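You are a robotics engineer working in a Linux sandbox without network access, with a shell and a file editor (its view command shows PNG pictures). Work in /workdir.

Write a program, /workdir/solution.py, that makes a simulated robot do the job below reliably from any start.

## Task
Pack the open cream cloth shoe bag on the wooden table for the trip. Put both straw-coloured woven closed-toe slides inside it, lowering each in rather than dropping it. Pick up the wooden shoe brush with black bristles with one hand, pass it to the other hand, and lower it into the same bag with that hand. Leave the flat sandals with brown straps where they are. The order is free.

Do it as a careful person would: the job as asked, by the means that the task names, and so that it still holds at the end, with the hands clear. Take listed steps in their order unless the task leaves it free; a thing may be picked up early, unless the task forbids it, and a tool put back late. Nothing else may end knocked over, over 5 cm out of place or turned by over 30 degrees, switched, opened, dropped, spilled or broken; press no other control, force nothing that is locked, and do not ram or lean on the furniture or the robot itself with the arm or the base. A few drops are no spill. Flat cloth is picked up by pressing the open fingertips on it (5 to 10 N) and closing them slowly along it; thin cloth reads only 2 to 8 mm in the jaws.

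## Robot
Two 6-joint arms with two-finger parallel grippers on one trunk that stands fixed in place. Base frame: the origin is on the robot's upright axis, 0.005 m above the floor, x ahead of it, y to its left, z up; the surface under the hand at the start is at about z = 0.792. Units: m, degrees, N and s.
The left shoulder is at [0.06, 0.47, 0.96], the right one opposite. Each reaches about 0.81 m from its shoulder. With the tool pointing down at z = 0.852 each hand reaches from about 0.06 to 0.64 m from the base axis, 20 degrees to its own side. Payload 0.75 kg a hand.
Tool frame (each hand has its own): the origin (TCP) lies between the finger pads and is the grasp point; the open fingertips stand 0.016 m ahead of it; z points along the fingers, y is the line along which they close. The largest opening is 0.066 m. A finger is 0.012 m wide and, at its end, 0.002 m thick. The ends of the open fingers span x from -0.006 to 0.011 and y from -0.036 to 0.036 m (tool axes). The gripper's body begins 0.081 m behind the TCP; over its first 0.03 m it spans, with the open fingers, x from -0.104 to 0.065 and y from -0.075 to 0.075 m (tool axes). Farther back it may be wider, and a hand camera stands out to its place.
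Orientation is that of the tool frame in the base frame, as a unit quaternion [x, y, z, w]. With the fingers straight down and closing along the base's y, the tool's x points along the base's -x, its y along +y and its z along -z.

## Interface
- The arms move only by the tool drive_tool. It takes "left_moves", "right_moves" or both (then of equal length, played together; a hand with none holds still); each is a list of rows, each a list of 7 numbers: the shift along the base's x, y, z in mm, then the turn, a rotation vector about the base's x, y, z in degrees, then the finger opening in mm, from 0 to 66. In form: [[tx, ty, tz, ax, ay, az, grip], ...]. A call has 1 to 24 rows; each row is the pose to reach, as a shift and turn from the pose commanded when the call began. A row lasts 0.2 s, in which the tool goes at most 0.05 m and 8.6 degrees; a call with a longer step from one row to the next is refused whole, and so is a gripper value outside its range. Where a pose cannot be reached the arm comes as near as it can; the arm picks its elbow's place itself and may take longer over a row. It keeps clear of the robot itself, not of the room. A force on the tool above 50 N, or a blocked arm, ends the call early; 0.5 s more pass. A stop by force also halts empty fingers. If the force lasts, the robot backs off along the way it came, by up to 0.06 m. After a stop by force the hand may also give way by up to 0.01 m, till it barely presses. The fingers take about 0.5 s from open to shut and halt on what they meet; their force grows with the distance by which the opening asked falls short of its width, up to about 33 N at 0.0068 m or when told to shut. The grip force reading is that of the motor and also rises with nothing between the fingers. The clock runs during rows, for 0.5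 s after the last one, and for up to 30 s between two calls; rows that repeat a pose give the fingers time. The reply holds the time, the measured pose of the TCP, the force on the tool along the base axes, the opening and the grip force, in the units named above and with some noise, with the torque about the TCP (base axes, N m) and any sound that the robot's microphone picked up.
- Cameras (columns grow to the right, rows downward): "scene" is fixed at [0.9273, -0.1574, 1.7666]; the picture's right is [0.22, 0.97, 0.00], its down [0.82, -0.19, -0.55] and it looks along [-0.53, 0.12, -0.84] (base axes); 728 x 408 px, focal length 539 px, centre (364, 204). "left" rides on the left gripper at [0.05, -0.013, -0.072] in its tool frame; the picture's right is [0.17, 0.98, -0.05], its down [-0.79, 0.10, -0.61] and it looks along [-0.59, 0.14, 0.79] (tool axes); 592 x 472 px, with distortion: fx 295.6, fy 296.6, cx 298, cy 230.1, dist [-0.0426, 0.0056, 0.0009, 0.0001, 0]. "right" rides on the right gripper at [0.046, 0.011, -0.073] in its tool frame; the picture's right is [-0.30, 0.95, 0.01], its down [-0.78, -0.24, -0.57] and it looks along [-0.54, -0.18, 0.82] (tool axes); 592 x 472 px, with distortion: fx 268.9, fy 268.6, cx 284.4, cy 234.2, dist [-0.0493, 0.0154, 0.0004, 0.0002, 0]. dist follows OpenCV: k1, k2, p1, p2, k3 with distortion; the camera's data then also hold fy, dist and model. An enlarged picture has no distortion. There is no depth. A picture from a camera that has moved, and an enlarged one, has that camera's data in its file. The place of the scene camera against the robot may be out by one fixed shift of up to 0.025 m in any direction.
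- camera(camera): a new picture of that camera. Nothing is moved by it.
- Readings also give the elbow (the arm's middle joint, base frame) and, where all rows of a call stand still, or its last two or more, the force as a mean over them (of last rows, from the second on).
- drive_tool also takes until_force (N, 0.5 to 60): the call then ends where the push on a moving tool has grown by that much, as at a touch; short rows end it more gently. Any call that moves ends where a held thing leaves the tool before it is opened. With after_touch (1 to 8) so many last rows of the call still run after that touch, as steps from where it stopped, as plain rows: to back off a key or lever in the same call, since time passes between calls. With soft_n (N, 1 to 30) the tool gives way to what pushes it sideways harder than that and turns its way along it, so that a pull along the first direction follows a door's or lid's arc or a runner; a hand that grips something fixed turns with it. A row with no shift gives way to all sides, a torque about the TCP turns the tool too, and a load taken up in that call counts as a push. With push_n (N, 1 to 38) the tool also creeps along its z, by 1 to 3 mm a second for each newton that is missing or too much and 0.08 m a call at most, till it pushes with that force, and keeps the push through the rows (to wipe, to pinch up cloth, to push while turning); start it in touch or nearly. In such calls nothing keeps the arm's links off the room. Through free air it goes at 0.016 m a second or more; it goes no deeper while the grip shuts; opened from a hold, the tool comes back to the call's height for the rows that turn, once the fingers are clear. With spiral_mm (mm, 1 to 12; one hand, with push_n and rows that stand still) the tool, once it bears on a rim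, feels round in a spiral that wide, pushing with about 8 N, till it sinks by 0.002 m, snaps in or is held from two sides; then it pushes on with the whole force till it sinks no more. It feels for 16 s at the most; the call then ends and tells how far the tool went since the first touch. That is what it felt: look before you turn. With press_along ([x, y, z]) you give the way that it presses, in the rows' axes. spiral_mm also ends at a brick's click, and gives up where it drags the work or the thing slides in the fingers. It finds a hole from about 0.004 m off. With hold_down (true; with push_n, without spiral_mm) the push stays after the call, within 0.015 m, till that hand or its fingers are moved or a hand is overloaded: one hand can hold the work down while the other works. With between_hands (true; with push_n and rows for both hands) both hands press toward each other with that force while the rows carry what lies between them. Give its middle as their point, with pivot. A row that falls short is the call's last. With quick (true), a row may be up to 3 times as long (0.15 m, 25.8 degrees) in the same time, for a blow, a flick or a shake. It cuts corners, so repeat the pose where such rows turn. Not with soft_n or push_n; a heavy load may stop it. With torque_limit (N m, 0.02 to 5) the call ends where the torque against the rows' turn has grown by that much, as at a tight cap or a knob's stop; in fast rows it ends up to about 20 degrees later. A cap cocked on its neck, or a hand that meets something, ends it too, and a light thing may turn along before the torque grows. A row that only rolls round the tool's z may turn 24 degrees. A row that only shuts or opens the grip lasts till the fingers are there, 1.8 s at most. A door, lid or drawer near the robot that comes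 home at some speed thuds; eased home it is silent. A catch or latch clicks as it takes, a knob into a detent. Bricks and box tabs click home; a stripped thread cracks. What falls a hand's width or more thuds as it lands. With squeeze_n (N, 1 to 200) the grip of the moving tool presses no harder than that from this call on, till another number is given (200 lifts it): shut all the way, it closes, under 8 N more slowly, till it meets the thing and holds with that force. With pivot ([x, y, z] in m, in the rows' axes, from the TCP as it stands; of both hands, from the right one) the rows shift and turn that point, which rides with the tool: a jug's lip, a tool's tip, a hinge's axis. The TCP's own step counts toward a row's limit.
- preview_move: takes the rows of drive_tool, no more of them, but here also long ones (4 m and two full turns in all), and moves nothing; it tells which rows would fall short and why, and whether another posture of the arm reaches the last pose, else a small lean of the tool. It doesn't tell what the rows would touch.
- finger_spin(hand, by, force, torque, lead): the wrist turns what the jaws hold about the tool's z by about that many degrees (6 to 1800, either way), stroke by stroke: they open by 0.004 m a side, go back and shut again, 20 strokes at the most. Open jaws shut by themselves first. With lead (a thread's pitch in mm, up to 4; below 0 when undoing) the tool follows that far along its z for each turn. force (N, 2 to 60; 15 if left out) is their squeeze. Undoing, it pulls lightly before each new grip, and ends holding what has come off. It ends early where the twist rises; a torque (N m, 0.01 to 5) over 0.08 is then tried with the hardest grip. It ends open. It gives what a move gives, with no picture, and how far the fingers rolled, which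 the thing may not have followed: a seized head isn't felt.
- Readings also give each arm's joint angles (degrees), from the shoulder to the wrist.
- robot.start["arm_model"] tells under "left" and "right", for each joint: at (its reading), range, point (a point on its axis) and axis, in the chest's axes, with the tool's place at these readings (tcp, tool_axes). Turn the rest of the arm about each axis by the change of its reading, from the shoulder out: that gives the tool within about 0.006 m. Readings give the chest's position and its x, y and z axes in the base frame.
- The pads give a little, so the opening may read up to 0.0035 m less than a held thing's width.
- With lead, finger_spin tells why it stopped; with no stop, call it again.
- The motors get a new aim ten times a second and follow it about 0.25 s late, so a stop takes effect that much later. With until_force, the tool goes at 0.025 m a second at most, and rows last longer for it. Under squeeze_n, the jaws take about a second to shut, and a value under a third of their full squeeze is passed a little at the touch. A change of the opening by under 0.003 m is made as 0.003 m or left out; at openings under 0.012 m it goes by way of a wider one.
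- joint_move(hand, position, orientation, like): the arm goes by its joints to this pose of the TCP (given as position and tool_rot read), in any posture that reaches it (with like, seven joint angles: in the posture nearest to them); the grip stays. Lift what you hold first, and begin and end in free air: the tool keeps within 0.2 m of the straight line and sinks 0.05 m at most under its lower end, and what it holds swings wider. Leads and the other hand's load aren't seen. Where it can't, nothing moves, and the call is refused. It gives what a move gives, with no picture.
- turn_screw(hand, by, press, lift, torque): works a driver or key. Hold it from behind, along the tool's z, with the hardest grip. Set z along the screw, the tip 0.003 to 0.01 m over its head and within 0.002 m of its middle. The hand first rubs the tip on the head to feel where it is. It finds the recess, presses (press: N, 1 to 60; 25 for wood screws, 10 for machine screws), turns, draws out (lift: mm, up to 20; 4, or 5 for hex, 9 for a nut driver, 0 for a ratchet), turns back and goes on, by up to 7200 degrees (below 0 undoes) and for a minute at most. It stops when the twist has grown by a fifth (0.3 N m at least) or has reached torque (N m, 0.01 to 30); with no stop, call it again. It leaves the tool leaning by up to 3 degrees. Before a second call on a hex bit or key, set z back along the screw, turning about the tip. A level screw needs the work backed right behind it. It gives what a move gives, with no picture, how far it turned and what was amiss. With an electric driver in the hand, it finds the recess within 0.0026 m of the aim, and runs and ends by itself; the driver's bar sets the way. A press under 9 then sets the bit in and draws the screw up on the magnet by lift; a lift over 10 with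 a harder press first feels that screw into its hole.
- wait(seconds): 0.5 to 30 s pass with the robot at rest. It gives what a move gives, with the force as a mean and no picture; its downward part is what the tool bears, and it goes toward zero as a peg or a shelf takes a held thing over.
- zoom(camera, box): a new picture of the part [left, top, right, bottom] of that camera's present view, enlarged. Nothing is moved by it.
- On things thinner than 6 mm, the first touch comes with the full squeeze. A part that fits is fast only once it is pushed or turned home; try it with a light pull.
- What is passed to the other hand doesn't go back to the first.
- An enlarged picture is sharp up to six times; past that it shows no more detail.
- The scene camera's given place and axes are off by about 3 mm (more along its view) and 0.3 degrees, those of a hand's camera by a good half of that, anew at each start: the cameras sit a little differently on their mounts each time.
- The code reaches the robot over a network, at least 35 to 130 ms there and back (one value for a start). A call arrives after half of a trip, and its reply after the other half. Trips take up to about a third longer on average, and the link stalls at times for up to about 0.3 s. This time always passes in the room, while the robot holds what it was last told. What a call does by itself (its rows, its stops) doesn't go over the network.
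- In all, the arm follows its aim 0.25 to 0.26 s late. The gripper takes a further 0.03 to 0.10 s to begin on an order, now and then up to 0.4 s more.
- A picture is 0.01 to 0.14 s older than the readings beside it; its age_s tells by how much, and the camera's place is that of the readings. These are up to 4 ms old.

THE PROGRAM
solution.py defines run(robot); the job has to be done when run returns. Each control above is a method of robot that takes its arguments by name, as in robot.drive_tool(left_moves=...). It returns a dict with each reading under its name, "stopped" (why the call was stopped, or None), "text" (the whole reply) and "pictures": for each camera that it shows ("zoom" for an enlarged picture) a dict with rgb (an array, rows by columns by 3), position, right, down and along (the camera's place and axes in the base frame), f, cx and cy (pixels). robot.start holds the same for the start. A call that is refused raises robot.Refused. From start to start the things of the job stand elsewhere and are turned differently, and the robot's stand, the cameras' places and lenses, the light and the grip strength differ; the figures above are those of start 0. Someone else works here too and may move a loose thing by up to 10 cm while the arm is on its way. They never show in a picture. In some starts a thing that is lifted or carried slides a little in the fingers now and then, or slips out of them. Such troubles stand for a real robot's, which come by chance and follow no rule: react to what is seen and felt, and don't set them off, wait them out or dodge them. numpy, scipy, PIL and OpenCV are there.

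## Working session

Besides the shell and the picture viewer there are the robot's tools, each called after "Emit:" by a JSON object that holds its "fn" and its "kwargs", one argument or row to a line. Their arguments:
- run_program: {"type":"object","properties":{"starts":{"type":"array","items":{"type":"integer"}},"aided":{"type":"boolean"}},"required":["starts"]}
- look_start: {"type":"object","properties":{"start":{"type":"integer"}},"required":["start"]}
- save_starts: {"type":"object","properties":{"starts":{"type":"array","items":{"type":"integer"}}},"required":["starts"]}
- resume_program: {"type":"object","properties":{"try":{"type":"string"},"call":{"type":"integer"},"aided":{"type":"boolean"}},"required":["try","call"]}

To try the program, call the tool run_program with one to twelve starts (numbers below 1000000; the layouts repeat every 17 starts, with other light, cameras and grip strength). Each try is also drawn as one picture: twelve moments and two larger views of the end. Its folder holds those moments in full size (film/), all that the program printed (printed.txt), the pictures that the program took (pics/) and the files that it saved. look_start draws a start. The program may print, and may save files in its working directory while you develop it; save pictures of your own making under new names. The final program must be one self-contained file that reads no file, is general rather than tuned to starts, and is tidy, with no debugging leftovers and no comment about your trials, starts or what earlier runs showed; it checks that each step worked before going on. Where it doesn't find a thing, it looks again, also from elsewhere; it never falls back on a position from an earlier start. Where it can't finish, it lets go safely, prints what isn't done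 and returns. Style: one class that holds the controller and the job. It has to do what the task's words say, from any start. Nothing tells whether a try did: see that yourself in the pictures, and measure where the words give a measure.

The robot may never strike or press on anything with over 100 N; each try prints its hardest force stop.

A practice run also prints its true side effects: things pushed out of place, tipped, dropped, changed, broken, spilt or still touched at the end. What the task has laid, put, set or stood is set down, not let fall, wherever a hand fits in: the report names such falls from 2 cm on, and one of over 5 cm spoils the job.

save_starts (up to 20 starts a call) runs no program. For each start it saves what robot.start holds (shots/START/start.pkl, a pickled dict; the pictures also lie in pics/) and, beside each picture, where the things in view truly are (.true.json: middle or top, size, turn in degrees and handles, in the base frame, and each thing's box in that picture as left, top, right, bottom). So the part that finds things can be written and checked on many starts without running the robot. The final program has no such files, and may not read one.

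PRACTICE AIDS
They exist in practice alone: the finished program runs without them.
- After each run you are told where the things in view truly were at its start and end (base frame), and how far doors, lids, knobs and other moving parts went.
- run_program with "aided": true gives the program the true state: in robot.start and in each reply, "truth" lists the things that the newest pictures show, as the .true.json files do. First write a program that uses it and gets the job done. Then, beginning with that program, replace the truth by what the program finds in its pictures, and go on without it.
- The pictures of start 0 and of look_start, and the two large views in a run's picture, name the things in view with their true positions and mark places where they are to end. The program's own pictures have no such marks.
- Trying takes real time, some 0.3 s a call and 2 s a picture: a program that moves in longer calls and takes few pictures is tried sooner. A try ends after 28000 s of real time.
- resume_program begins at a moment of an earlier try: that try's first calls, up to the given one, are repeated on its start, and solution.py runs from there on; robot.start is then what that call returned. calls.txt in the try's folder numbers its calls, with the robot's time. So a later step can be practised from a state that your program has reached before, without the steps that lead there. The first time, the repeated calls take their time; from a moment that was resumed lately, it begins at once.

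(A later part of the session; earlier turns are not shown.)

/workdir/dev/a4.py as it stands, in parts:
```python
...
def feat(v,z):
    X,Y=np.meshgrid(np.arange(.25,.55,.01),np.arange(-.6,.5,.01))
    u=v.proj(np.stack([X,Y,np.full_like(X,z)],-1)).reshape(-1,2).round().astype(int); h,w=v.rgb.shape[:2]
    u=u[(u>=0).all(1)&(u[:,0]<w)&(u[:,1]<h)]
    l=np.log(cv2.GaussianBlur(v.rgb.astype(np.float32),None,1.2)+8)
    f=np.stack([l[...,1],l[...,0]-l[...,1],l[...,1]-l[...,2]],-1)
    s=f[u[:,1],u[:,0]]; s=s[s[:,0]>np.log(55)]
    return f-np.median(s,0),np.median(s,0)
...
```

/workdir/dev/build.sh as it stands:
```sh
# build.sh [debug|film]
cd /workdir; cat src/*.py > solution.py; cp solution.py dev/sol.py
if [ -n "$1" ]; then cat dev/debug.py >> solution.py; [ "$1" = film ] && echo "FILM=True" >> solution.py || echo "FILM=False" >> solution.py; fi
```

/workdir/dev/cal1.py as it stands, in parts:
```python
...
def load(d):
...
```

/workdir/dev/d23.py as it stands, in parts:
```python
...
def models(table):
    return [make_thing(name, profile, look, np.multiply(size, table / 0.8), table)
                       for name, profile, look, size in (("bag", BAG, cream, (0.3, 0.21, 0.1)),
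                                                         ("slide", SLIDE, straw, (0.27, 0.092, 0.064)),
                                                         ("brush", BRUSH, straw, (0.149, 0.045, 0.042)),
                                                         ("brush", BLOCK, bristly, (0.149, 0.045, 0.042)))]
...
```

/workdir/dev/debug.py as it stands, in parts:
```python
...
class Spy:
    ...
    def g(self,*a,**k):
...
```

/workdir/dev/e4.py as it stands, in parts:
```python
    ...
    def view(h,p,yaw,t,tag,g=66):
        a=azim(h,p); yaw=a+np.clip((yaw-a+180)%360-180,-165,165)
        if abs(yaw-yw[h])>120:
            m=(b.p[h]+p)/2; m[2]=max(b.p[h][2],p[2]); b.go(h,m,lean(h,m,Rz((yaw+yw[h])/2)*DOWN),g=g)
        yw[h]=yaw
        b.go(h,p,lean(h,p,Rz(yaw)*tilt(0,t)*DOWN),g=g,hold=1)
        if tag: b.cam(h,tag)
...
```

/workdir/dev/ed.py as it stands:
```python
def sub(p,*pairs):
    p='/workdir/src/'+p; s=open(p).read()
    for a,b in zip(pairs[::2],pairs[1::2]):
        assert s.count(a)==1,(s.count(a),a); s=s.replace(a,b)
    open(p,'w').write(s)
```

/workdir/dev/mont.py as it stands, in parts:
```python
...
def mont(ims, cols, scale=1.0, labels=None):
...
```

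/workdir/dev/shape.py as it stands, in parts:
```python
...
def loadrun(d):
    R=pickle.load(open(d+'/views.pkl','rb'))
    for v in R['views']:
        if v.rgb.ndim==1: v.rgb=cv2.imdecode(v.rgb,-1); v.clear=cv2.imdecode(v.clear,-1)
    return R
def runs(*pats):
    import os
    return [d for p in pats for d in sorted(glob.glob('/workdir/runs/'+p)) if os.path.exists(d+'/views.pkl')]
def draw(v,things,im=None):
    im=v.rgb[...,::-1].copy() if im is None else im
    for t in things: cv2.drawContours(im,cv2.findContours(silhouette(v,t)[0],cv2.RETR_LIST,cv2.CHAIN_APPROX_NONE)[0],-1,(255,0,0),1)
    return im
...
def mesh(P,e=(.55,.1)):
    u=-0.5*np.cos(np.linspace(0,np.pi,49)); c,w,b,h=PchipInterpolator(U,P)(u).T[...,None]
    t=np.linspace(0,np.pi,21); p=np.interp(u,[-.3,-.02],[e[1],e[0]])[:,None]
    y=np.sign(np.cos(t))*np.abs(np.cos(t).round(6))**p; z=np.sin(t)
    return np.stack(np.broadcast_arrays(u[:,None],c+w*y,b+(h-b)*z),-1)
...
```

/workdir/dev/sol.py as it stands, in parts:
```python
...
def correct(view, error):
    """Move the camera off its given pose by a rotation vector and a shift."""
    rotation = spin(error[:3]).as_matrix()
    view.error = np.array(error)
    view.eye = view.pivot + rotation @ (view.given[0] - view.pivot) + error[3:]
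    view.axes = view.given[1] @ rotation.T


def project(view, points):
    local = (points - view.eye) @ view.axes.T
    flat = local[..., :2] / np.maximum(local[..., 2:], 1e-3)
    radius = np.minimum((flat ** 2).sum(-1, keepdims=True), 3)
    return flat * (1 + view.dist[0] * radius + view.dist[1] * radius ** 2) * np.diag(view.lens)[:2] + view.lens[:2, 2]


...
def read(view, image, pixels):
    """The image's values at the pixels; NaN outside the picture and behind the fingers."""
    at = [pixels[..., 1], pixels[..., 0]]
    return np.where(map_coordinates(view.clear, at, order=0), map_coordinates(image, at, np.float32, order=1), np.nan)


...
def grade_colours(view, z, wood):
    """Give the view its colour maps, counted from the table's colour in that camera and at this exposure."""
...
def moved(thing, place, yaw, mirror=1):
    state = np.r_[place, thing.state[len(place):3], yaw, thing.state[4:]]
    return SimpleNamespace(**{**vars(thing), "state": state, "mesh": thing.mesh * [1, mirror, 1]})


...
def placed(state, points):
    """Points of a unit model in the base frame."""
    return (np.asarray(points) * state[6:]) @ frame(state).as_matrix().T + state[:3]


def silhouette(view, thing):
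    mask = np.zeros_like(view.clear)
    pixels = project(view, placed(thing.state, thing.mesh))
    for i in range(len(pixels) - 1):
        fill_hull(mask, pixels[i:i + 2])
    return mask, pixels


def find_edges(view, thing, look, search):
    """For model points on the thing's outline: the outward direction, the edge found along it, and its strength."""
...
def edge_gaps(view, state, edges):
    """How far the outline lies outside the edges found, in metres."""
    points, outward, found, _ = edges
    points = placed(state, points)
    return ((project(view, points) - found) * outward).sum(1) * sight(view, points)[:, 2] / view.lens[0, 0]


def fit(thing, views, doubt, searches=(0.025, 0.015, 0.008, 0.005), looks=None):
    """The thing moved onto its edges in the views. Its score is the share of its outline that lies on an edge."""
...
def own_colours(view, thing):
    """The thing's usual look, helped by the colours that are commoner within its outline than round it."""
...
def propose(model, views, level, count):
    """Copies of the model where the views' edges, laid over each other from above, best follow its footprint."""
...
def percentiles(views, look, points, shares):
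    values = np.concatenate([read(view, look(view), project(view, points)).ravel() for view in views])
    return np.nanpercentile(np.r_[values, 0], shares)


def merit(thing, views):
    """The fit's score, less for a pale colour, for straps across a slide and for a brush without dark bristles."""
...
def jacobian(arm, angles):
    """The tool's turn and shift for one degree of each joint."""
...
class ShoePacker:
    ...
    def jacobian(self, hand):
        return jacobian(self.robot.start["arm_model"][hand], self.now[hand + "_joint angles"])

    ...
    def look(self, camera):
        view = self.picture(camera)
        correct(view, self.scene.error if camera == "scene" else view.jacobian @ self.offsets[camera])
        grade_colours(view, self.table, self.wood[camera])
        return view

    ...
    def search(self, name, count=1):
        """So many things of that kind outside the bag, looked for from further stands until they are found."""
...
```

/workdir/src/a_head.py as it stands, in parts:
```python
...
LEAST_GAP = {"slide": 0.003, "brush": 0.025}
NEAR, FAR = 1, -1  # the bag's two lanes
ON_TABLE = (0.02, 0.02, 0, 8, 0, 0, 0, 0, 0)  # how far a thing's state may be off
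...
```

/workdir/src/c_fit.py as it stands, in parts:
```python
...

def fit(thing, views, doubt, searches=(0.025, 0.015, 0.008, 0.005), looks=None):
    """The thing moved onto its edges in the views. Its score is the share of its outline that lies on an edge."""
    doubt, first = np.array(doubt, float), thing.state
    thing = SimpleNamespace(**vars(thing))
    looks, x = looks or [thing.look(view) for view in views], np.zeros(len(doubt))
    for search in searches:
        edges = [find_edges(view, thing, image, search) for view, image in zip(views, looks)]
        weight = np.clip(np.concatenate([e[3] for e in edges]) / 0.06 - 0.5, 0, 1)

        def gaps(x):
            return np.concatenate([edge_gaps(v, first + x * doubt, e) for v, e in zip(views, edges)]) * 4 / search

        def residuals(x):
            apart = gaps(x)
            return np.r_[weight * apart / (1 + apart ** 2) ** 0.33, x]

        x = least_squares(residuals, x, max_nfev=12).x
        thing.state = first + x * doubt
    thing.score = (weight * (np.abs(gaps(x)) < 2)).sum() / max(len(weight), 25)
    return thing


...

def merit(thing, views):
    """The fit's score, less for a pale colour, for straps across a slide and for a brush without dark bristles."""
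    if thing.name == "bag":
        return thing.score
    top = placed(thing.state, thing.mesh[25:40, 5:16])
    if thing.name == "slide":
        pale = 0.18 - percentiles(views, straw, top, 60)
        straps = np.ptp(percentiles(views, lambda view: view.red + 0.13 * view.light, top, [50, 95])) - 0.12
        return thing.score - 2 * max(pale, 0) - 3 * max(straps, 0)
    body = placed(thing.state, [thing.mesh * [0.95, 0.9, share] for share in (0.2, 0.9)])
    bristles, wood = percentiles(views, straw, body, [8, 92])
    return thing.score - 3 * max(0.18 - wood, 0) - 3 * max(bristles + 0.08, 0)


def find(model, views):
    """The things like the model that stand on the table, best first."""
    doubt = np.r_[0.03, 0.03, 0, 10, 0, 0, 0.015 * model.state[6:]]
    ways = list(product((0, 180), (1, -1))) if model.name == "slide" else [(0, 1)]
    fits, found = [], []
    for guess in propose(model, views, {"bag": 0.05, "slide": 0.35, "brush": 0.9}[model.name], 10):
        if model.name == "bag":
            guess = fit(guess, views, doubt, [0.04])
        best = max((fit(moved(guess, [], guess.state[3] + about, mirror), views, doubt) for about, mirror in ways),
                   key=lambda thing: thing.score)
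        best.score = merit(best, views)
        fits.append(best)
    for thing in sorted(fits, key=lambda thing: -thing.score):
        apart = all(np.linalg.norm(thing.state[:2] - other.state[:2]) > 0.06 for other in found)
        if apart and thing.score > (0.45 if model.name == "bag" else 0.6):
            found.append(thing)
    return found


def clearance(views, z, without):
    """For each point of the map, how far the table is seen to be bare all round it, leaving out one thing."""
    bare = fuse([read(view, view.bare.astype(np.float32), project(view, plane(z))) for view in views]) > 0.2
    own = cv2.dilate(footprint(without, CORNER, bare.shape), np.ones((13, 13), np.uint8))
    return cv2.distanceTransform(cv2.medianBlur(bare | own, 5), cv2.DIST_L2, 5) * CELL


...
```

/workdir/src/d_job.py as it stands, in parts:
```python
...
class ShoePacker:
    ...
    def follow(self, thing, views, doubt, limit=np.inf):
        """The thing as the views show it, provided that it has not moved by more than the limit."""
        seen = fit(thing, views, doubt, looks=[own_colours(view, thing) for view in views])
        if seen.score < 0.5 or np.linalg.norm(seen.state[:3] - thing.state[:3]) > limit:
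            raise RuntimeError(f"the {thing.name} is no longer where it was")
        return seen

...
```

```bash
cd /workdir/dev; sh build.sh debug; cat > ds.py <<'E'
from d23 import *
import re
ALL=runs('021_*','023_*','024_*','025_*'); ALL=[d for d in ALL if not d.endswith('101')]
def survey(d):
    R=loadrun(d); z=R['table']; V=R['views']
    off=eval(re.search(r'-> table \S+ (\{.*\})',open(d+'/trace.txt').read())[1])
    T={}
    for v in V[:15]: T.update(v.T)
    c=T['shoe bag']['centre']
    inb=[v for v in V[15:] if v.name=='right' and np.linalg.norm(v.pivot-[c[0]-.13,c[1]-.1,z+.29])<.07 and v.axes[0,1]<-.5][:1]
    V=V[:15]+inb
    for v in V:
        if v.name!='scene': correct(v,v.jacobian@np.array(off[v.name]))
        grade_colours(v,z,v.wood)
    return V,z,T
FIRST=[0,1,7,8,14]
def cands(model,views):
    doubt = np.r_[0.03, 0.03, 0, 10, 0, 0, 0.015 * model.state[6:]]
    ways = list(product((0, 180), (1, -1))) if model.name == "slide" else [(0, 1)]
    F=[]
    for guess in propose(model, views, {"bag": 0.05, "slide": 0.35, "brush": 0.9}[model.name], 10):
        if model.name == "bag": guess = fit(guess, views, doubt, [0.04])
        F.append(max((fit(moved(guess, [], guess.state[3] + about, mirror), views, doubt) for about, mirror in ways), key=lambda thing: thing.score))
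    return F
def truth(name,T):
    if name=='bag': c=T['shoe bag']['centre']; return [np.array([c[0],c[1]-.088])]
    return [np.array(T[n]['centre'][:2]) for n in (['left woven slide','right woven slide'] if name=='slide' else ['shoe brush'])]
E
cat > d25.py <<'E'
from ds import *
from multiprocessing import Pool
def one(d):
    cv2.setNumThreads(1)
    V,z,T=survey(d); W=[V[i] for i in FIRST]; b=T['shoe brush']; o=f"{d.split('_')[-1]:9} z {1000*(z-b['centre'][2]+b['size'][2]/2):3.0f}"; out={}
    for m in models(z):
        F=cands(m,W); tr=truth(m.name,T); out[m.name+m.look.__name__]=[(f.state,f.mesh[20,0,1]>0,f.score) for f in F]
        dist=lambda f:min(np.linalg.norm(f.state[:2]-t) for t in tr)
        o+=f' | {m.name[:2]} '+' '.join('%.2f/%.2f'%max([(f.score,merit(f,W)) for f in F if np.linalg.norm(f.state[:2]-t)<.025],default=(0,0)) for t in tr)+' F %.2f/%.2f'%(max([f.score for f in F if dist(f)>.05],default=0),max([merit(f,W) for f in F if dist(f)>.05],default=0))
    pickle.dump(out,open(d+'/cands.pkl','wb'))
    return o
if __name__=='__main__':
    with Pool(2) as p:
        for o in p.imap(one,ALL): print(o,flush=True)
E
time OMP_NUM_THREADS=1 python d25.py
```

```text
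start1    z  -1 | ba 0.52/0.52 F 0.29/0.29 | sl 0.95/0.95 0.96/0.96 F 0.67/0.30 | br 0.92/0.92 F 0.52/0.35 | br 0.80/0.80 F 0.46/-0.28
start10   z   4 | ba 0.60/0.60 F 0.48/0.48 | sl 1.00/1.00 1.00/1.00 F 0.60/0.33 | br 1.00/1.00 F 0.56/-0.04 | br 0.66/0.66 F 0.44/-0.18
start14   z   2 | ba 0.50/0.50 F 0.26/0.26 | sl 0.93/0.93 0.97/0.97 F 0.54/0.36 | br 1.00/1.00 F 0.50/0.49 | br 0.76/0.76 F 0.52/0.31
start15   z  -3 | ba 0.45/0.45 F 0.22/0.22 | sl 0.90/0.90 0.75/0.74 F 0.36/0.29 | br 0.98/0.98 F 0.48/0.40 | br 0.00/0.00 F 0.49/0.25
start16   z   1 | ba 0.47/0.47 F 0.28/0.28 | sl 0.98/0.98 0.96/0.96 F 0.62/0.41 | br 1.00/1.00 F 0.43/0.39 | br 0.72/0.72 F 0.52/-0.49
start3    z  -1 | ba 0.63/0.63 F 0.28/0.28 | sl 0.64/0.43 0.90/0.90 F 0.31/0.23 | br 0.99/0.99 F 0.56/0.56 | br 0.37/0.37 F 0.43/0.22
start8    z   2 | ba 0.52/0.52 F 0.20/0.20 | sl 0.68/0.57 0.84/0.79 F 0.32/0.24 | br 0.99/0.99 F 0.42/0.37 | br 0.41/0.41 F 0.44/-0.10
start100  z  -4 | ba 0.54/0.54 F 0.28/0.28 | sl 0.72/0.58 0.90/0.90 F 0.46/0.24 | br 0.99/0.99 F 0.50/0.31 | br 0.80/0.80 F 0.55/0.13
start102  z   4 | ba 0.50/0.50 F 0.25/0.25 | sl 0.92/0.92 0.93/0.93 F 0.56/0.49 | br 1.00/1.00 F 0.82/0.40 | br 0.56/0.56 F 0.56/0.33
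start103  z  -4 | ba 0.59/0.59 F 0.30/0.30 | sl 0.97/0.97 0.98/0.98 F 0.57/0.32 | br 1.00/1.00 F 0.60/0.16 | br 0.69/0.69 F 0.56/0.07
start104  z  -3 | ba 0.55/0.55 F 0.40/0.40 | sl 0.97/0.97 0.95/0.95 F 0.48/0.28 | br 1.00/1.00 F 0.53/0.29 | br 0.42/0.42 F 0.48/0.32
start105  z   0 | ba 0.67/0.67 F 0.30/0.30 | sl 0.65/0.55 0.90/0.90 F 0.31/0.16 | br 0.90/0.90 F 0.52/0.41 | br 0.45/0.45 F 0.46/0.14
start106  z   6 | ba 0.42/0.42 F 0.19/0.19 | sl 0.54/0.45 0.93/0.90 F 0.39/0.05 | br 0.97/0.97 F 0.93/0.45 | br 0.00/0.00 F 0.52/0.19
start107  z   3 | ba 0.58/0.58 F 0.31/0.31 | sl 0.82/0.72 0.89/0.89 F 0.37/0.34 | br 1.00/1.00 F 0.46/0.28 | br 0.86/0.86 F 0.47/0.08
start108  z  -3 | ba 0.62/0.62 F 0.44/0.44 | sl 0.93/0.93 1.00/1.00 F 0.61/0.61 | br 0.98/0.98 F 0.53/0.37 | br 0.54/0.54 F 0.64/0.04
start109  z  -2 | ba 0.59/0.59 F 0.40/0.40 | sl 0.88/0.69 0.84/0.75 F 0.82/0.36 | br 0.99/0.99 F 0.47/0.36 | br 0.76/0.76 F 0.43/-0.01
start110  z   2 | ba 0.55/0.55 F 0.28/0.28 | sl 0.99/0.99 0.96/0.96 F 0.68/0.31 | br 0.99/0.99 F 0.51/0.48 | br 0.70/0.70 F 0.43/0.37
start111  z   1 | ba 0.58/0.58 F 0.30/0.30 | sl 1.00/1.00 0.99/0.99 F 0.59/0.59 | br 1.00/1.00 F 0.50/0.47 | br 0.58/0.58 F 0.58/0.42
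start112  z   3 | ba 0.65/0.65 F 0.42/0.42 | sl 0.98/0.98 1.00/1.00 F 0.51/0.17 | br 1.00/1.00 F 0.54/0.31 | br 0.66/0.66 F 0.44/-0.19
start113  z   1 | ba 0.55/0.55 F 0.23/0.23 | sl 0.92/0.92 0.90/0.90 F 0.72/0.35 | br 0.99/0.99 F 0.68/0.34 | br 0.63/0.63 F 0.44/0.16
start114  z   3 | ba 0.52/0.52 F 0.23/0.23 | sl 0.97/0.97 0.97/0.97 F 0.61/0.45 | br 1.00/1.00 F 0.68/0.68 | br 0.81/0.81 F 0.50/0.34
start115  z   1 | ba 0.55/0.55 F 0.24/0.24 | sl 0.98/0.98 0.96/0.96 F 0.64/0.40 | br 0.98/0.59 F 0.51/0.49 | br 0.87/0.16 F 0.47/0.32
start116  z  -1 | ba 0.52/0.52 F 0.29/0.29 | sl 1.00/1.00 1.00/1.00 F 0.48/0.45 | br 1.00/1.00 F 0.46/0.20 | br 0.71/0.71 F 0.55/0.35
start117  z  -2 | ba 0.53/0.53 F 0.32/0.32 | sl 0.95/0.95 0.98/0.98 F 0.71/0.35 | br 1.00/1.00 F 0.64/0.52 | br 0.79/0.79 F 0.46/0.39
start118  z  -3 | ba 0.63/0.63 F 0.26/0.26 | sl 0.98/0.98 0.89/0.89 F 0.34/0.29 | br 0.91/0.91 F 0.44/0.44 | br 0.69/0.69 F 0.57/-0.06
start119  z  -2 | ba 0.58/0.58 F 0.32/0.32 | sl 0.95/0.95 0.94/0.94 F 0.51/0.31 | br 1.00/1.00 F 0.47/0.27 | br 0.69/0.69 F 0.48/0.07
start120  z  -0 | ba 0.62/0.62 F 0.29/0.29 | sl 0.98/0.98 0.94/0.94 F 0.82/0.23 | br 1.00/1.00 F 0.55/0.42 | br 0.81/0.81 F 0.46/0.38
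start121  z  -1 | ba 0.47/0.47 F 0.25/0.25 | sl 0.97/0.97 0.96/0.96 F 0.61/0.48 | br 1.00/1.00 F 0.43/-0.06 | br 0.85/0.85 F 0.48/0.40
start122  z  -0 | ba 0.57/0.57 F 0.51/0.51 | sl 0.91/0.72 0.88/0.88 F 0.53/0.23 | br 0.87/0.87 F 0.47/0.12 | br 0.40/0.40 F 0.45/0.41
start123  z   3 | ba 0.55/0.55 F 0.23/0.23 | sl 0.94/0.94 0.96/0.96 F 0.48/0.35 | br 1.00/1.00 F 0.37/0.22 | br 0.40/0.40 F 0.39/0.30
start124  z   1 | ba 0.53/0.53 F 0.28/0.28 | sl 0.99/0.99 0.99/0.99 F 0.44/0.30 | br 1.00/1.00 F 0.53/0.40 | br 0.70/0.70 F 0.43/0.35
start125  z   0 | ba 0.56/0.56 F 0.25/0.25 | sl 0.91/0.91 0.97/0.94 F 0.54/0.53 | br 1.00/1.00 F 0.47/0.33 | br 0.49/0.49 F 0.63/0.33
start126  z  -0 | ba 0.66/0.66 F 0.35/0.35 | sl 0.94/0.94 0.90/0.90 F 0.80/0.42 | br 1.00/1.00 F 0.46/0.30 | br 0.70/0.70 F 0.41/0.02
start127  z   3 | ba 0.52/0.52 F 0.28/0.28 | sl 0.97/0.97 0.94/0.94 F 0.59/0.27 | br 1.00/1.00 F 0.46/0.46 | br 0.68/0.68 F 0.50/0.23
start128  z  -0 | ba 0.50/0.50 F 0.24/0.24 | sl 0.78/0.78 0.91/0.91 F 0.40/0.23 | br 0.97/0.97 F 0.55/0.46 | br 0.50/0.50 F 0.49/-0.01
real	3m50.182s
user	7m24.298s
sys	0m1.832s
```

```bash
cd /workdir/dev; cat >> ds.py <<'E'
def stored(d,z,k):
    m=models(z)[k]; out=[]
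    for st,sg,sc in pickle.load(open(d+'/cands.pkl','rb'))[m.name+m.look.__name__]:
        t=moved(m,[],0,1 if (m.mesh[20,0,1]>0)==sg else -1); t.state=st; t.score=sc; out.append(t)
    return out
def byname(s): return [d for d in ALL if d.endswith('start%s'%s)][0]
E
cat > d26.py <<'E'
from ds import *
ims=[];lab=[]
for a in sys.argv[1:]:
    s,k,w=a.split(':'); d=byname(s); V,z,T=survey(d); W=[V[i] for i in FIRST]; F=stored(d,z,int(k)); tr=truth(F[0].name,T)
    dist=lambda f:min(np.linalg.norm(f.state[:2]-t) for t in tr)
    f=max([f for f in F if dist(f)>.05],key=lambda f:merit(f,W)) if w=='f' else min([max([f for f in F if np.linalg.norm(f.state[:2]-t)<.025],key=lambda f:f.score) for t in tr],key=lambda f:merit(f,W))
    best=max(W[:4],key=lambda v:(silhouette(v,f)[0]*v.clear).sum())
    for v in(best,W[-1]): ims.append(cv2.resize(draw(v,[f]),(592,400))); lab.append(a)
cv2.imwrite('/tmp/a.jpg',mont(ims,4,.72,lab))
E
python d26.py 106:0:t 106:1:t 115:2:t 114:2:f 108:1:f 111:1:f 122:0:f 106:2:f
```

```text
(no output)
```

View /tmp/a.jpg

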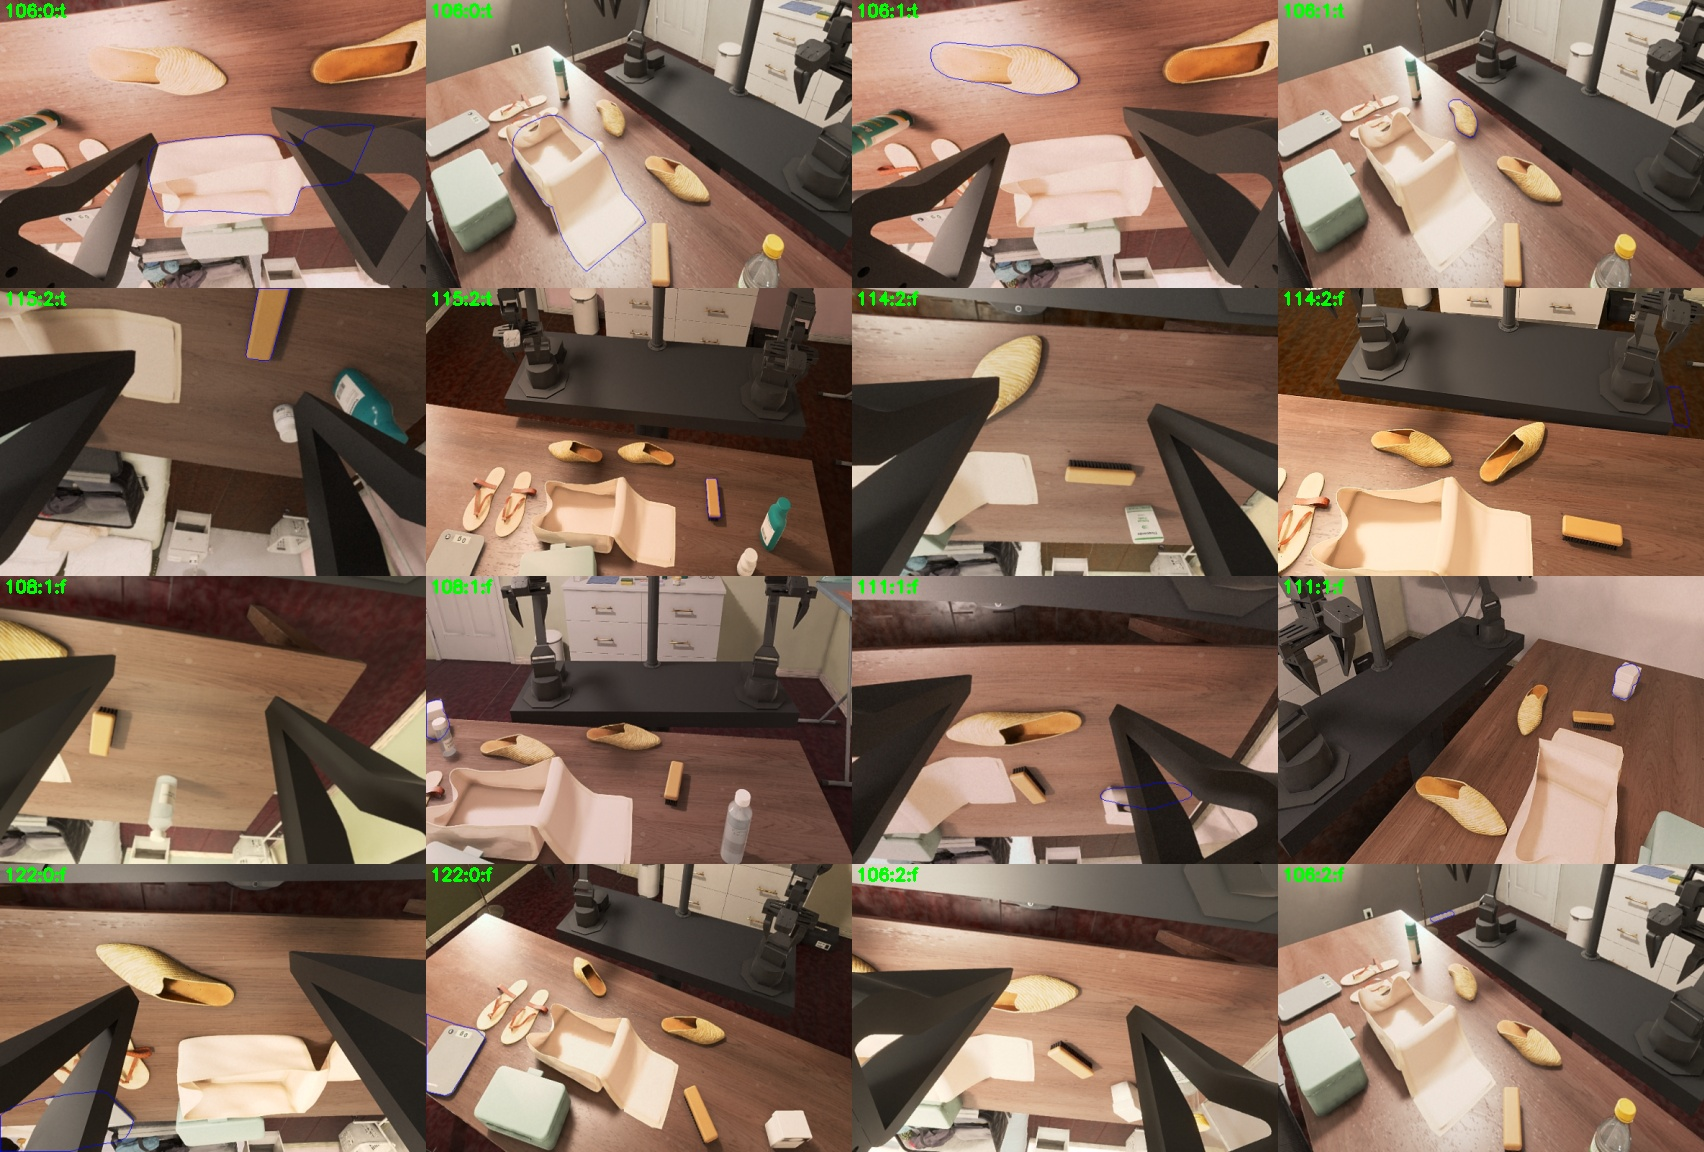

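```bash
cd /workdir/dev; cat > d27.py <<'E'
from ds import *
from multiprocessing import Pool
def perview(t,W,looks):
    o=[]
    for v,im in zip(W,looks):
        e=find_edges(v,t,im,.005); w=np.clip(e[3]/.06-.5,0,1)*(np.abs(edge_gaps(v,t.state,e))<.0025)
        vis=np.isfinite(read(v,v.light,project(v,placed(t.state,t.mesh)))).mean()
        o.append((w.sum(),len(w),vis))
    return np.array(o)
def one(d):
    cv2.setNumThreads(1)
    V,z,T=survey(d); W=[V[i] for i in FIRST]; out=[]
    for k in range(4):
        F=stored(d,z,k); tr=truth(F[0].name,T)
        for f in F:
            dist=min(np.linalg.norm(f.state[:2]-t) for t in tr)
            if f.score<(.2 if k==0 else .3): continue
            L=[own_colours(v,f) for v in W]; g=fit(f,W,np.r_[0.01, 0.01, 0, 4, 0, 0, 0.01 * f.state[6:]],(.008,.005),L)
            top = placed(f.state, f.mesh[25:40, 5:16]); body = placed(f.state, [f.mesh * [0.95, 0.9, share] for share in (0.2, 0.9)])
            whole=placed(f.state,f.mesh[6:43,5:16])
            out.append(dict(s=d.split('start')[-1],k=k,dist=dist,state=f.state,score=f.score,own=g.score,pv=perview(f,W,[f.look(v) for v in W]),pvo=perview(g,W,L),merit=merit(f,W),
              top=percentiles(W,straw,top,60),whole=percentiles(W,straw,whole,[25,50,75,90]),yel=percentiles(W,lambda v:v.yellow,whole,[25,50,75,90]),straps=np.ptp(percentiles(W, lambda view: view.red + 0.13 * view.light, top, [50, 95])),body=percentiles(W,straw,body,[1,3,8,92]),light=percentiles(W,lambda v:v.light,body,[3,50,92])))
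    return out
if __name__=='__main__':
    with Pool(2) as p: pickle.dump(sum(p.map(one,ALL),[]),open('/tmp/feat.pkl','wb'))
E
time OMP_NUM_THREADS=1 python d27.py; cat > d28.py <<'E'
import pickle,numpy as np
np.set_printoptions(precision=2,suppress=True,linewidth=200)
F=pickle.load(open('/tmp/feat.pkl','rb'))
for f in F:
    f['sup']=(f['pv'][:,0]/np.maximum(f['pv'][:,1],1)*f['pv'][:,2]).sum(); f['supo']=(f['pvo'][:,0]/np.maximum(f['pvo'][:,1],1)*f['pvo'][:,2]).sum(); f['vis']=f['pv'][:,2].sum()
def split(k):
    T={}
    for f in F:
        if f['k']==k and f['dist']<.025:
            key=(f['s'],round(f['dist'],6) and tuple((f['state'][:2]*8).round()) if k==1 else 0)
            T[key]=max(T.get(key,f),f,key=lambda f:f['score'])
    return list(T.values()),[f for f in F if f['k']==k and f['dist']>.06]
def show(f): print(f"{f['s']:>4} {f['state'][:2]} sc{f['score']:.2f} own{f['own']:.2f} m{f['merit']:.2f} vis{f['vis']:.1f} sup{f['sup']:.1f}/{f['supo']:.1f} top{f['top']:.2f} wh{f['whole'][1:]} ye{f['yel'][1:]} st{f['straps']:.2f}"+(f" bo{f['body']} li{f['light']}" if f['k']>1 else ''))
if __name__=='__main__':
  for k in range(3):
    T,N=split(k); print('---',k,len(T),len(N),'min vis',min(f['vis'] for f in T),'min own',min(f['own'] for f in T),'min sup',min(f['sup'] for f in T),min(f['supo'] for f in T))
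    for f in sorted(T,key=lambda f:f['merit'])[:5]: show(f)
    print()
    for f in sorted(N,key=lambda f:-f['merit'])[:4]+sorted([f for f in N if f['vis']>1.6],key=lambda f:-f['own'])[:4]: show(f)
E
python d28.py
```

```text
--- 0 35 132 min vis 2.0699708454810497 min own 0.46851107 min sup 1.1258601334022291 1.207601538409261
 106 [ 0.66 -0.21] sc0.42 own0.47 m0.42 vis2.8 sup1.2/1.3 top0.07 wh[0.04 0.08 0.11] ye[-0.11 -0.06  0.03] st0.09
  15 [ 0.67 -0.27] sc0.45 own0.56 m0.45 vis2.9 sup1.3/1.6 top0.12 wh[0.1  0.15 0.21] ye[-0.13 -0.06  0.03] st0.04
  16 [ 0.71 -0.22] sc0.47 own0.49 m0.47 vis3.1 sup1.4/1.5 top0.17 wh[0.17 0.18 0.21] ye[-0.08 -0.02  0.03] st0.05
 121 [ 0.63 -0.15] sc0.47 own0.52 m0.47 vis2.8 sup1.4/1.4 top0.14 wh[0.11 0.15 0.17] ye[-0.05 -0.01  0.06] st0.08
 102 [ 0.66 -0.19] sc0.50 own0.48 m0.50 vis2.9 sup1.4/1.4 top0.14 wh[0.15 0.18 0.21] ye[-0.07 -0.01  0.05] st0.10

 122 [ 0.91 -0.66] sc0.51 own0.48 m0.51 vis0.3 sup0.1/0.1 top0.00 wh[0.16 0.17 0.17] ye[-0.1   0.    0.01] st0.00
 122 [ 0.95 -0.9 ] sc0.51 own0.62 m0.51 vis0.3 sup0.1/0.2 top0.17 wh[0.17 0.17 0.17] ye[-0.14 -0.13  0.01] st0.21
  10 [0.74 0.53] sc0.48 own0.50 m0.48 vis0.5 sup0.2/0.2 top0.04 wh[0.04 0.05 0.08] ye[-0.14 -0.11 -0.06] st0.05
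 108 [ 0.44 -0.83] sc0.44 own0.52 m0.44 vis0.4 sup0.2/0.2 top0.23 wh[0.22 0.24 0.26] ye[-0.07 -0.05 -0.04] st0.09
 126 [ 0.8  -0.16] sc0.35 own0.40 m0.35 vis2.2 sup0.9/0.9 top0.08 wh[0.03 0.07 0.09] ye[-0.15 -0.13 -0.08] st0.06
 126 [ 0.8  -0.16] sc0.34 own0.40 m0.34 vis2.2 sup0.8/0.9 top0.08 wh[0.03 0.07 0.09] ye[-0.15 -0.13 -0.08] st0.06
 126 [ 0.66 -0.15] sc0.32 own0.37 m0.32 vis2.2 sup0.7/0.8 top0.03 wh[0.03 0.03 0.08] ye[-0.16 -0.15 -0.12] st0.02
 109 [0.58 0.09] sc0.36 own0.35 m0.36 vis2.6 sup0.9/0.9 top0.13 wh[0.1  0.13 0.16] ye[-0.12 -0.07 -0.01] st0.05
--- 1 74 122 min vis 1.7366375121477162 min own 0.6014928 min sup 1.3463520701160887 1.500253716710705
   1 [ 0.3 -0.1] sc0.51 own0.60 m0.36 vis2.6 sup1.3/1.5 top0.39 wh[0.33 0.44 0.45] ye[0.19 0.32 0.42] st0.17
   3 [ 0.35 -0.3 ] sc0.64 own0.95 m0.43 vis3.0 sup1.9/2.8 top0.07 wh[0.15 0.26 0.42] ye[0.06 0.19 0.45] st0.05
 106 [ 0.36 -0.29] sc0.54 own0.73 m0.45 vis3.0 sup1.8/2.2 top0.18 wh[0.13 0.22 0.29] ye[0.01 0.09 0.2 ] st0.15
 126 [ 0.31 -0.06] sc0.48 own0.74 m0.48 vis3.2 sup1.5/2.5 top0.18 wh[0.24 0.36 0.45] ye[0.17 0.38 0.58] st0.11
 105 [ 0.35 -0.3 ] sc0.65 own0.94 m0.55 vis2.9 sup1.9/2.7 top0.13 wh[0.21 0.3  0.45] ye[0.09 0.21 0.41] st0.05

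 108 [ 0.22 -0.9 ] sc0.61 own0.47 m0.61 vis0.8 sup0.5/0.4 top0.24 wh[0.25 0.26 0.26] ye[-0.13 -0.06 -0.05] st0.03
 111 [0.7  0.54] sc0.59 own0.46 m0.59 vis1.3 sup0.6/0.7 top0.18 wh[0.17 0.18 0.18] ye[-0.18 -0.16 -0.13] st0.02
 111 [0.71 0.54] sc0.56 own0.59 m0.56 vis1.3 sup0.7/0.6 top0.18 wh[0.17 0.18 0.18] ye[-0.18 -0.15 -0.11] st0.02
 102 [ 0.63 -0.61] sc0.56 own0.59 m0.49 vis1.4 sup0.8/0.8 top0.15 wh[0.14 0.17 0.31] ye[0.01 0.05 0.07] st0.11
 115 [ 0.51 -0.46] sc0.64 own0.69 m0.06 vis1.8 sup1.1/1.2 top0.34 wh[0.31 0.42 0.45] ye[0.   0.14 0.18] st0.32
 121 [ 0.64 -0.4 ] sc0.57 own0.62 m0.26 vis2.3 sup1.2/1.3 top0.14 wh[0.13 0.18 0.22] ye[-0.    0.05  0.11] st0.20
 123 [ 0.64 -0.5 ] sc0.38 own0.62 m-0.02 vis1.6 sup0.6/0.9 top0.09 wh[0.06 0.1  0.13] ye[-0.06  0.04  0.1 ] st0.19
 112 [ 0.55 -0.55] sc0.50 own0.60 m0.10 vis1.8 sup0.9/1.0 top0.31 wh[0.24 0.32 0.36] ye[0.02 0.07 0.17] st0.25
--- 2 35 207 min vis 1.8250728862973762 min own 0.9285714 min sup 1.8191544376274986 1.8338192419825072
 115 [0.42 0.25] sc0.98 own0.96 m0.59 vis2.7 sup2.6/2.5 top0.45 wh[0.45 0.45 0.45] ye[0.3  0.31 0.33] st0.02 bo[-0.15 -0.15  0.05  0.45] li[-1.04  0.45  0.67]
 122 [0.69 0.33] sc0.87 own0.99 m0.87 vis3.0 sup2.5/3.0 top0.36 wh[0.32 0.45 0.45] ye[0.15 0.29 0.32] st0.11 bo[-0.15 -0.15 -0.15  0.45] li[-1.67  0.42  0.6 ]
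 105 [0.69 0.33] sc0.90 own0.96 m0.90 vis2.9 sup2.6/2.8 top0.36 wh[0.32 0.4  0.45] ye[0.12 0.19 0.26] st0.04 bo[-0.15 -0.15 -0.15  0.45] li[-1.37  0.46  0.6 ]
 118 [0.59 0.24] sc0.91 own0.99 m0.91 vis3.0 sup2.6/2.9 top0.45 wh[0.45 0.45 0.45] ye[0.26 0.28 0.36] st0.03 bo[-0.15 -0.15 -0.15  0.45] li[-1.88  0.5   0.66]
   1 [0.5 0.3] sc0.92 own1.00 m0.92 vis3.0 sup2.7/3.0 top0.45 wh[0.45 0.45 0.45] ye[0.3  0.32 0.34] st0.03 bo[-0.15 -0.15 -0.13  0.45] li[-0.78  0.57  0.69]

 114 [0.11 0.63] sc0.68 own0.67 m0.68 vis1.0 sup0.6/0.6 top0.14 wh[0.1  0.17 0.24] ye[0.46 0.55 0.64] st0.06 bo[-0.15 -0.15 -0.15  0.27] li[-1.07 -0.9  -0.75]
 114 [ 0.1  -0.63] sc0.54 own0.56 m0.54 vis1.0 sup0.5/0.5 top0.31 wh[0.23 0.35 0.44] ye[0.45 0.56 0.7 ] st0.10 bo[-0.15 -0.15 -0.12  0.44] li[-0.72 -0.5   0.16]
 117 [ 0.56 -0.53] sc0.64 own0.58 m0.52 vis0.6 sup0.3/0.4 top0.26 wh[0.25 0.26 0.28] ye[-0.01  0.02  0.14] st0.44 bo[-0.15 -0.1  -0.04  0.27] li[-0.47  0.65  0.69]
 114 [0.14 0.63] sc0.51 own0.41 m0.51 vis1.0 sup0.5/0.4 top0.15 wh[0.11 0.19 0.28] ye[0.47 0.58 0.67] st0.10 bo[-0.15 -0.15 -0.15  0.19] li[-1.08 -0.87 -0.2 ]
 104 [0.31 0.12] sc0.49 own0.65 m-0.33 vis2.7 sup1.1/1.7 top0.45 wh[0.42 0.45 0.45] ye[0.37 0.41 0.43] st0.06 bo[-0.15  0.04  0.19  0.45] li[-0.58  0.15  0.67]
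 105 [0.42 0.17] sc0.52 own0.64 m0.21 vis3.1 sup1.5/1.8 top0.45 wh[0.43 0.45 0.45] ye[0.36 0.44 0.51] st0.07 bo[-0.15 -0.13  0.02  0.45] li[-0.7   0.2   0.53]
 111 [ 0.43 -0.27] sc0.48 own0.61 m0.00 vis3.0 sup1.3/1.8 top0.41 wh[0.44 0.45 0.45] ye[0.28 0.39 0.46] st0.21 bo[-0.13 -0.05  0.08  0.45] li[-0.78  0.45  0.88]
 104 [0.31 0.12] sc0.47 own0.61 m-0.23 vis2.7 sup1.2/1.6 top0.45 wh[0.41 0.45 0.45] ye[0.37 0.41 0.44] st0.06 bo[-0.15  0.01  0.15  0.45] li[-0.61  0.15  0.66]
real	1m32.094s
user	2m43.374s
sys	0m0.890s
```

```bash
cd /workdir/dev; python - <<'E'
from ed import sub
s=open('/workdir/src/c_fit.py').read()
a=s.index('def merit('); b=s.index('def clearance(')
new='''def merit(thing, views):
    """The fit's score; less if under two views show the thing, for straps or no tan insole, or for no dark bristles."""
    whole = placed(thing.state, thing.mesh[6:43, 5:16])
    shown = sum(np.isfinite(read(view, view.light, project(view, whole))).mean() for view in views)
    faults = []
    if thing.name == "slide":
        vamp = percentiles(views, lambda view: view.red + 0.13 * view.light, whole[19:34], [50, 95])
        faults = [np.ptp(vamp) - 0.15, 0.19 - percentiles(views, lambda view: view.yellow, whole, 90)]
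    if thing.name == "brush":
        body = placed(thing.state, [thing.mesh * [0.95, 0.9, share] for share in (0.2, 0.9)])
        bristles, wood = percentiles(views, straw, body, [3, 92])
        faults = [min(bristles + 0.08, 0.1), 0.22 - wood]
    return thing.score * min(shown / 2, 1) - 3 * sum(max(fault, 0) for fault in faults)


def find(model, views):
    """The things like the model that stand on the table, best first."""
    doubt = np.r_[0.03, 0.03, 0, 10, 0, 0, 0.015 * model.state[6:]]
    ways = list(product((0, 180), (1, -1))) if model.name == "slide" else [(0, 1)]
    fits, found = [], []
    for guess in propose(model, views, WIDEST_AT[model.name], 10):
        if model.name == "bag":
            guess = fit(guess, views, doubt, [0.04])
        best = max((fit(moved(guess, [], guess.state[3] + about, mirror), views, doubt) for about, mirror in ways),
                   key=lambda thing: thing.score)
        best.score = merit(fit(best, views, doubt / 3, (0.008, 0.005), own_colours), views)
        fits.append(best)
    for thing in sorted(fits, key=lambda thing: -thing.score):
        apart = all(np.linalg.norm(thing.state[:2] - other.state[:2]) > 0.06 for other in found)
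        if apart and thing.score > LEAST_MERIT[model.name]:
            found.append(thing)
    return found


'''
open('/workdir/src/c_fit.py','w').write(s[:a]+new+s[b:])
sub('c_fit.py','searches=(0.025, 0.015, 0.008, 0.005), looks=None):','searches=(0.025, 0.015, 0.008, 0.005), look=None):',
'    looks, x = looks or [thing.look(view) for view in views], np.zeros(len(doubt))','    looks, x = [look(view, thing) if look else thing.look(view) for view in views], np.zeros(len(doubt))')
sub('d_job.py','fit(thing, views, doubt, looks=[own_colours(view, thing) for view in views])','fit(thing, views, doubt, look=own_colours)')
sub('a_head.py','NEAR, FAR = 1, -1','''LEAST_MERIT = {"bag": 0.35, "slide": 0.58, "brush": 0.65}
WIDEST_AT = {"bag": 0.05, "slide": 0.35, "brush": 0.9}  # as a share of the height
NEAR, FAR = 1, -1''')
E
cat > d29.py <<'E'
from ds import *
from multiprocessing import Pool
def one(d):
    cv2.setNumThreads(1)
    V,z,T=survey(d); W=[V[i] for i in FIRST] if len(sys.argv)<2 else V[:15]; o=[]
    for k,m in enumerate(models(z)):
        F=stored(d,z,k) if len(sys.argv)<2 else cands(m,W); tr=truth(m.name,T); doubt = np.r_[0.03, 0.03, 0, 10, 0, 0, 0.015 * m.state[6:]]
        for f in F: f.m=merit(fit(f,W,doubt/3,(.008,.005),own_colours),W) if f.score>.2 else 0
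        dist=lambda f:min(np.linalg.norm(f.state[:2]-t) for t in tr)
        o+=[min(max([f.m for f in F if np.linalg.norm(f.state[:2]-t)<.025],default=0) for t in tr),max([f.m for f in F if dist(f)>.06],default=0)]
    return o
if __name__=='__main__':
    D=ALL if len(sys.argv)<2 else [byname(s) for s in sys.argv[1:]]
    with Pool(2) as p: O=np.array(p.map(one,D))
    for j,n in enumerate('bagT bagF slT slF brT brF blT blF'.split()):
        print(n,' '.join(f"{D[i].split('start')[-1]}:{O[i,j]:.2f}" for i in np.argsort(O[:,j]*(-1 if j%2 else 1))[:7]))
E
sh build.sh debug; time OMP_NUM_THREADS=1 python d29.py; time OMP_NUM_THREADS=1 python d29.py 3 106 115 8 114 122 109 102
```

```text
bagT 102:0.47 106:0.47 16:0.49 14:0.50 128:0.51 121:0.52 124:0.52
bagF 126:0.40 109:0.34 16:0.33 103:0.32 121:0.32 116:0.32 120:0.32
slT 106:0.73 122:0.79 108:0.81 16:0.83 105:0.90 126:0.90 113:0.90
slF 109:0.45 107:0.44 115:0.44 16:0.44 100:0.43 110:0.42 123:0.41
brT 125:0.86 118:0.90 105:0.92 122:0.93 115:0.95 113:0.97 8:0.97
brF 111:0.60 105:0.59 128:0.57 120:0.55 127:0.55 3:0.54 112:0.52
blT 15:0.00 106:0.00 122:0.68 113:0.68 105:0.70 108:0.70 125:0.73
blF 117:0.63 104:0.63 111:0.63 127:0.62 108:0.61 116:0.57 121:0.57
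bagT 106:0.47 102:0.50 122:0.52 109:0.53 114:0.54 3:0.56 8:0.60
bagF 115:0.42 8:0.35 102:0.33 106:0.33 122:0.30 109:0.28 114:0.26
slT 122:0.82 114:0.83 106:0.87 109:0.87 8:0.89 102:0.92 115:0.94
slF 3:0.49 8:0.41 109:0.40 115:0.39 114:0.39 102:0.35 106:0.32
brT 114:0.90 109:0.94 122:0.95 3:0.97 102:0.98 115:0.98 8:0.99
brF 3:0.64 114:0.56 115:0.54 122:0.49 102:0.45 8:0.42 106:0.41
blT 3:0.60 122:0.76 114:0.77 106:0.81 8:0.82 102:0.82 115:0.88
blF 115:0.61 102:0.61 3:0.56 122:0.56 8:0.51 109:0.35 114:0.23
real	1m17.738s
user	2m15.037s
sys	0m0.804s

real	2m50.754s
user	5m36.784s
sys	0m0.566s
```

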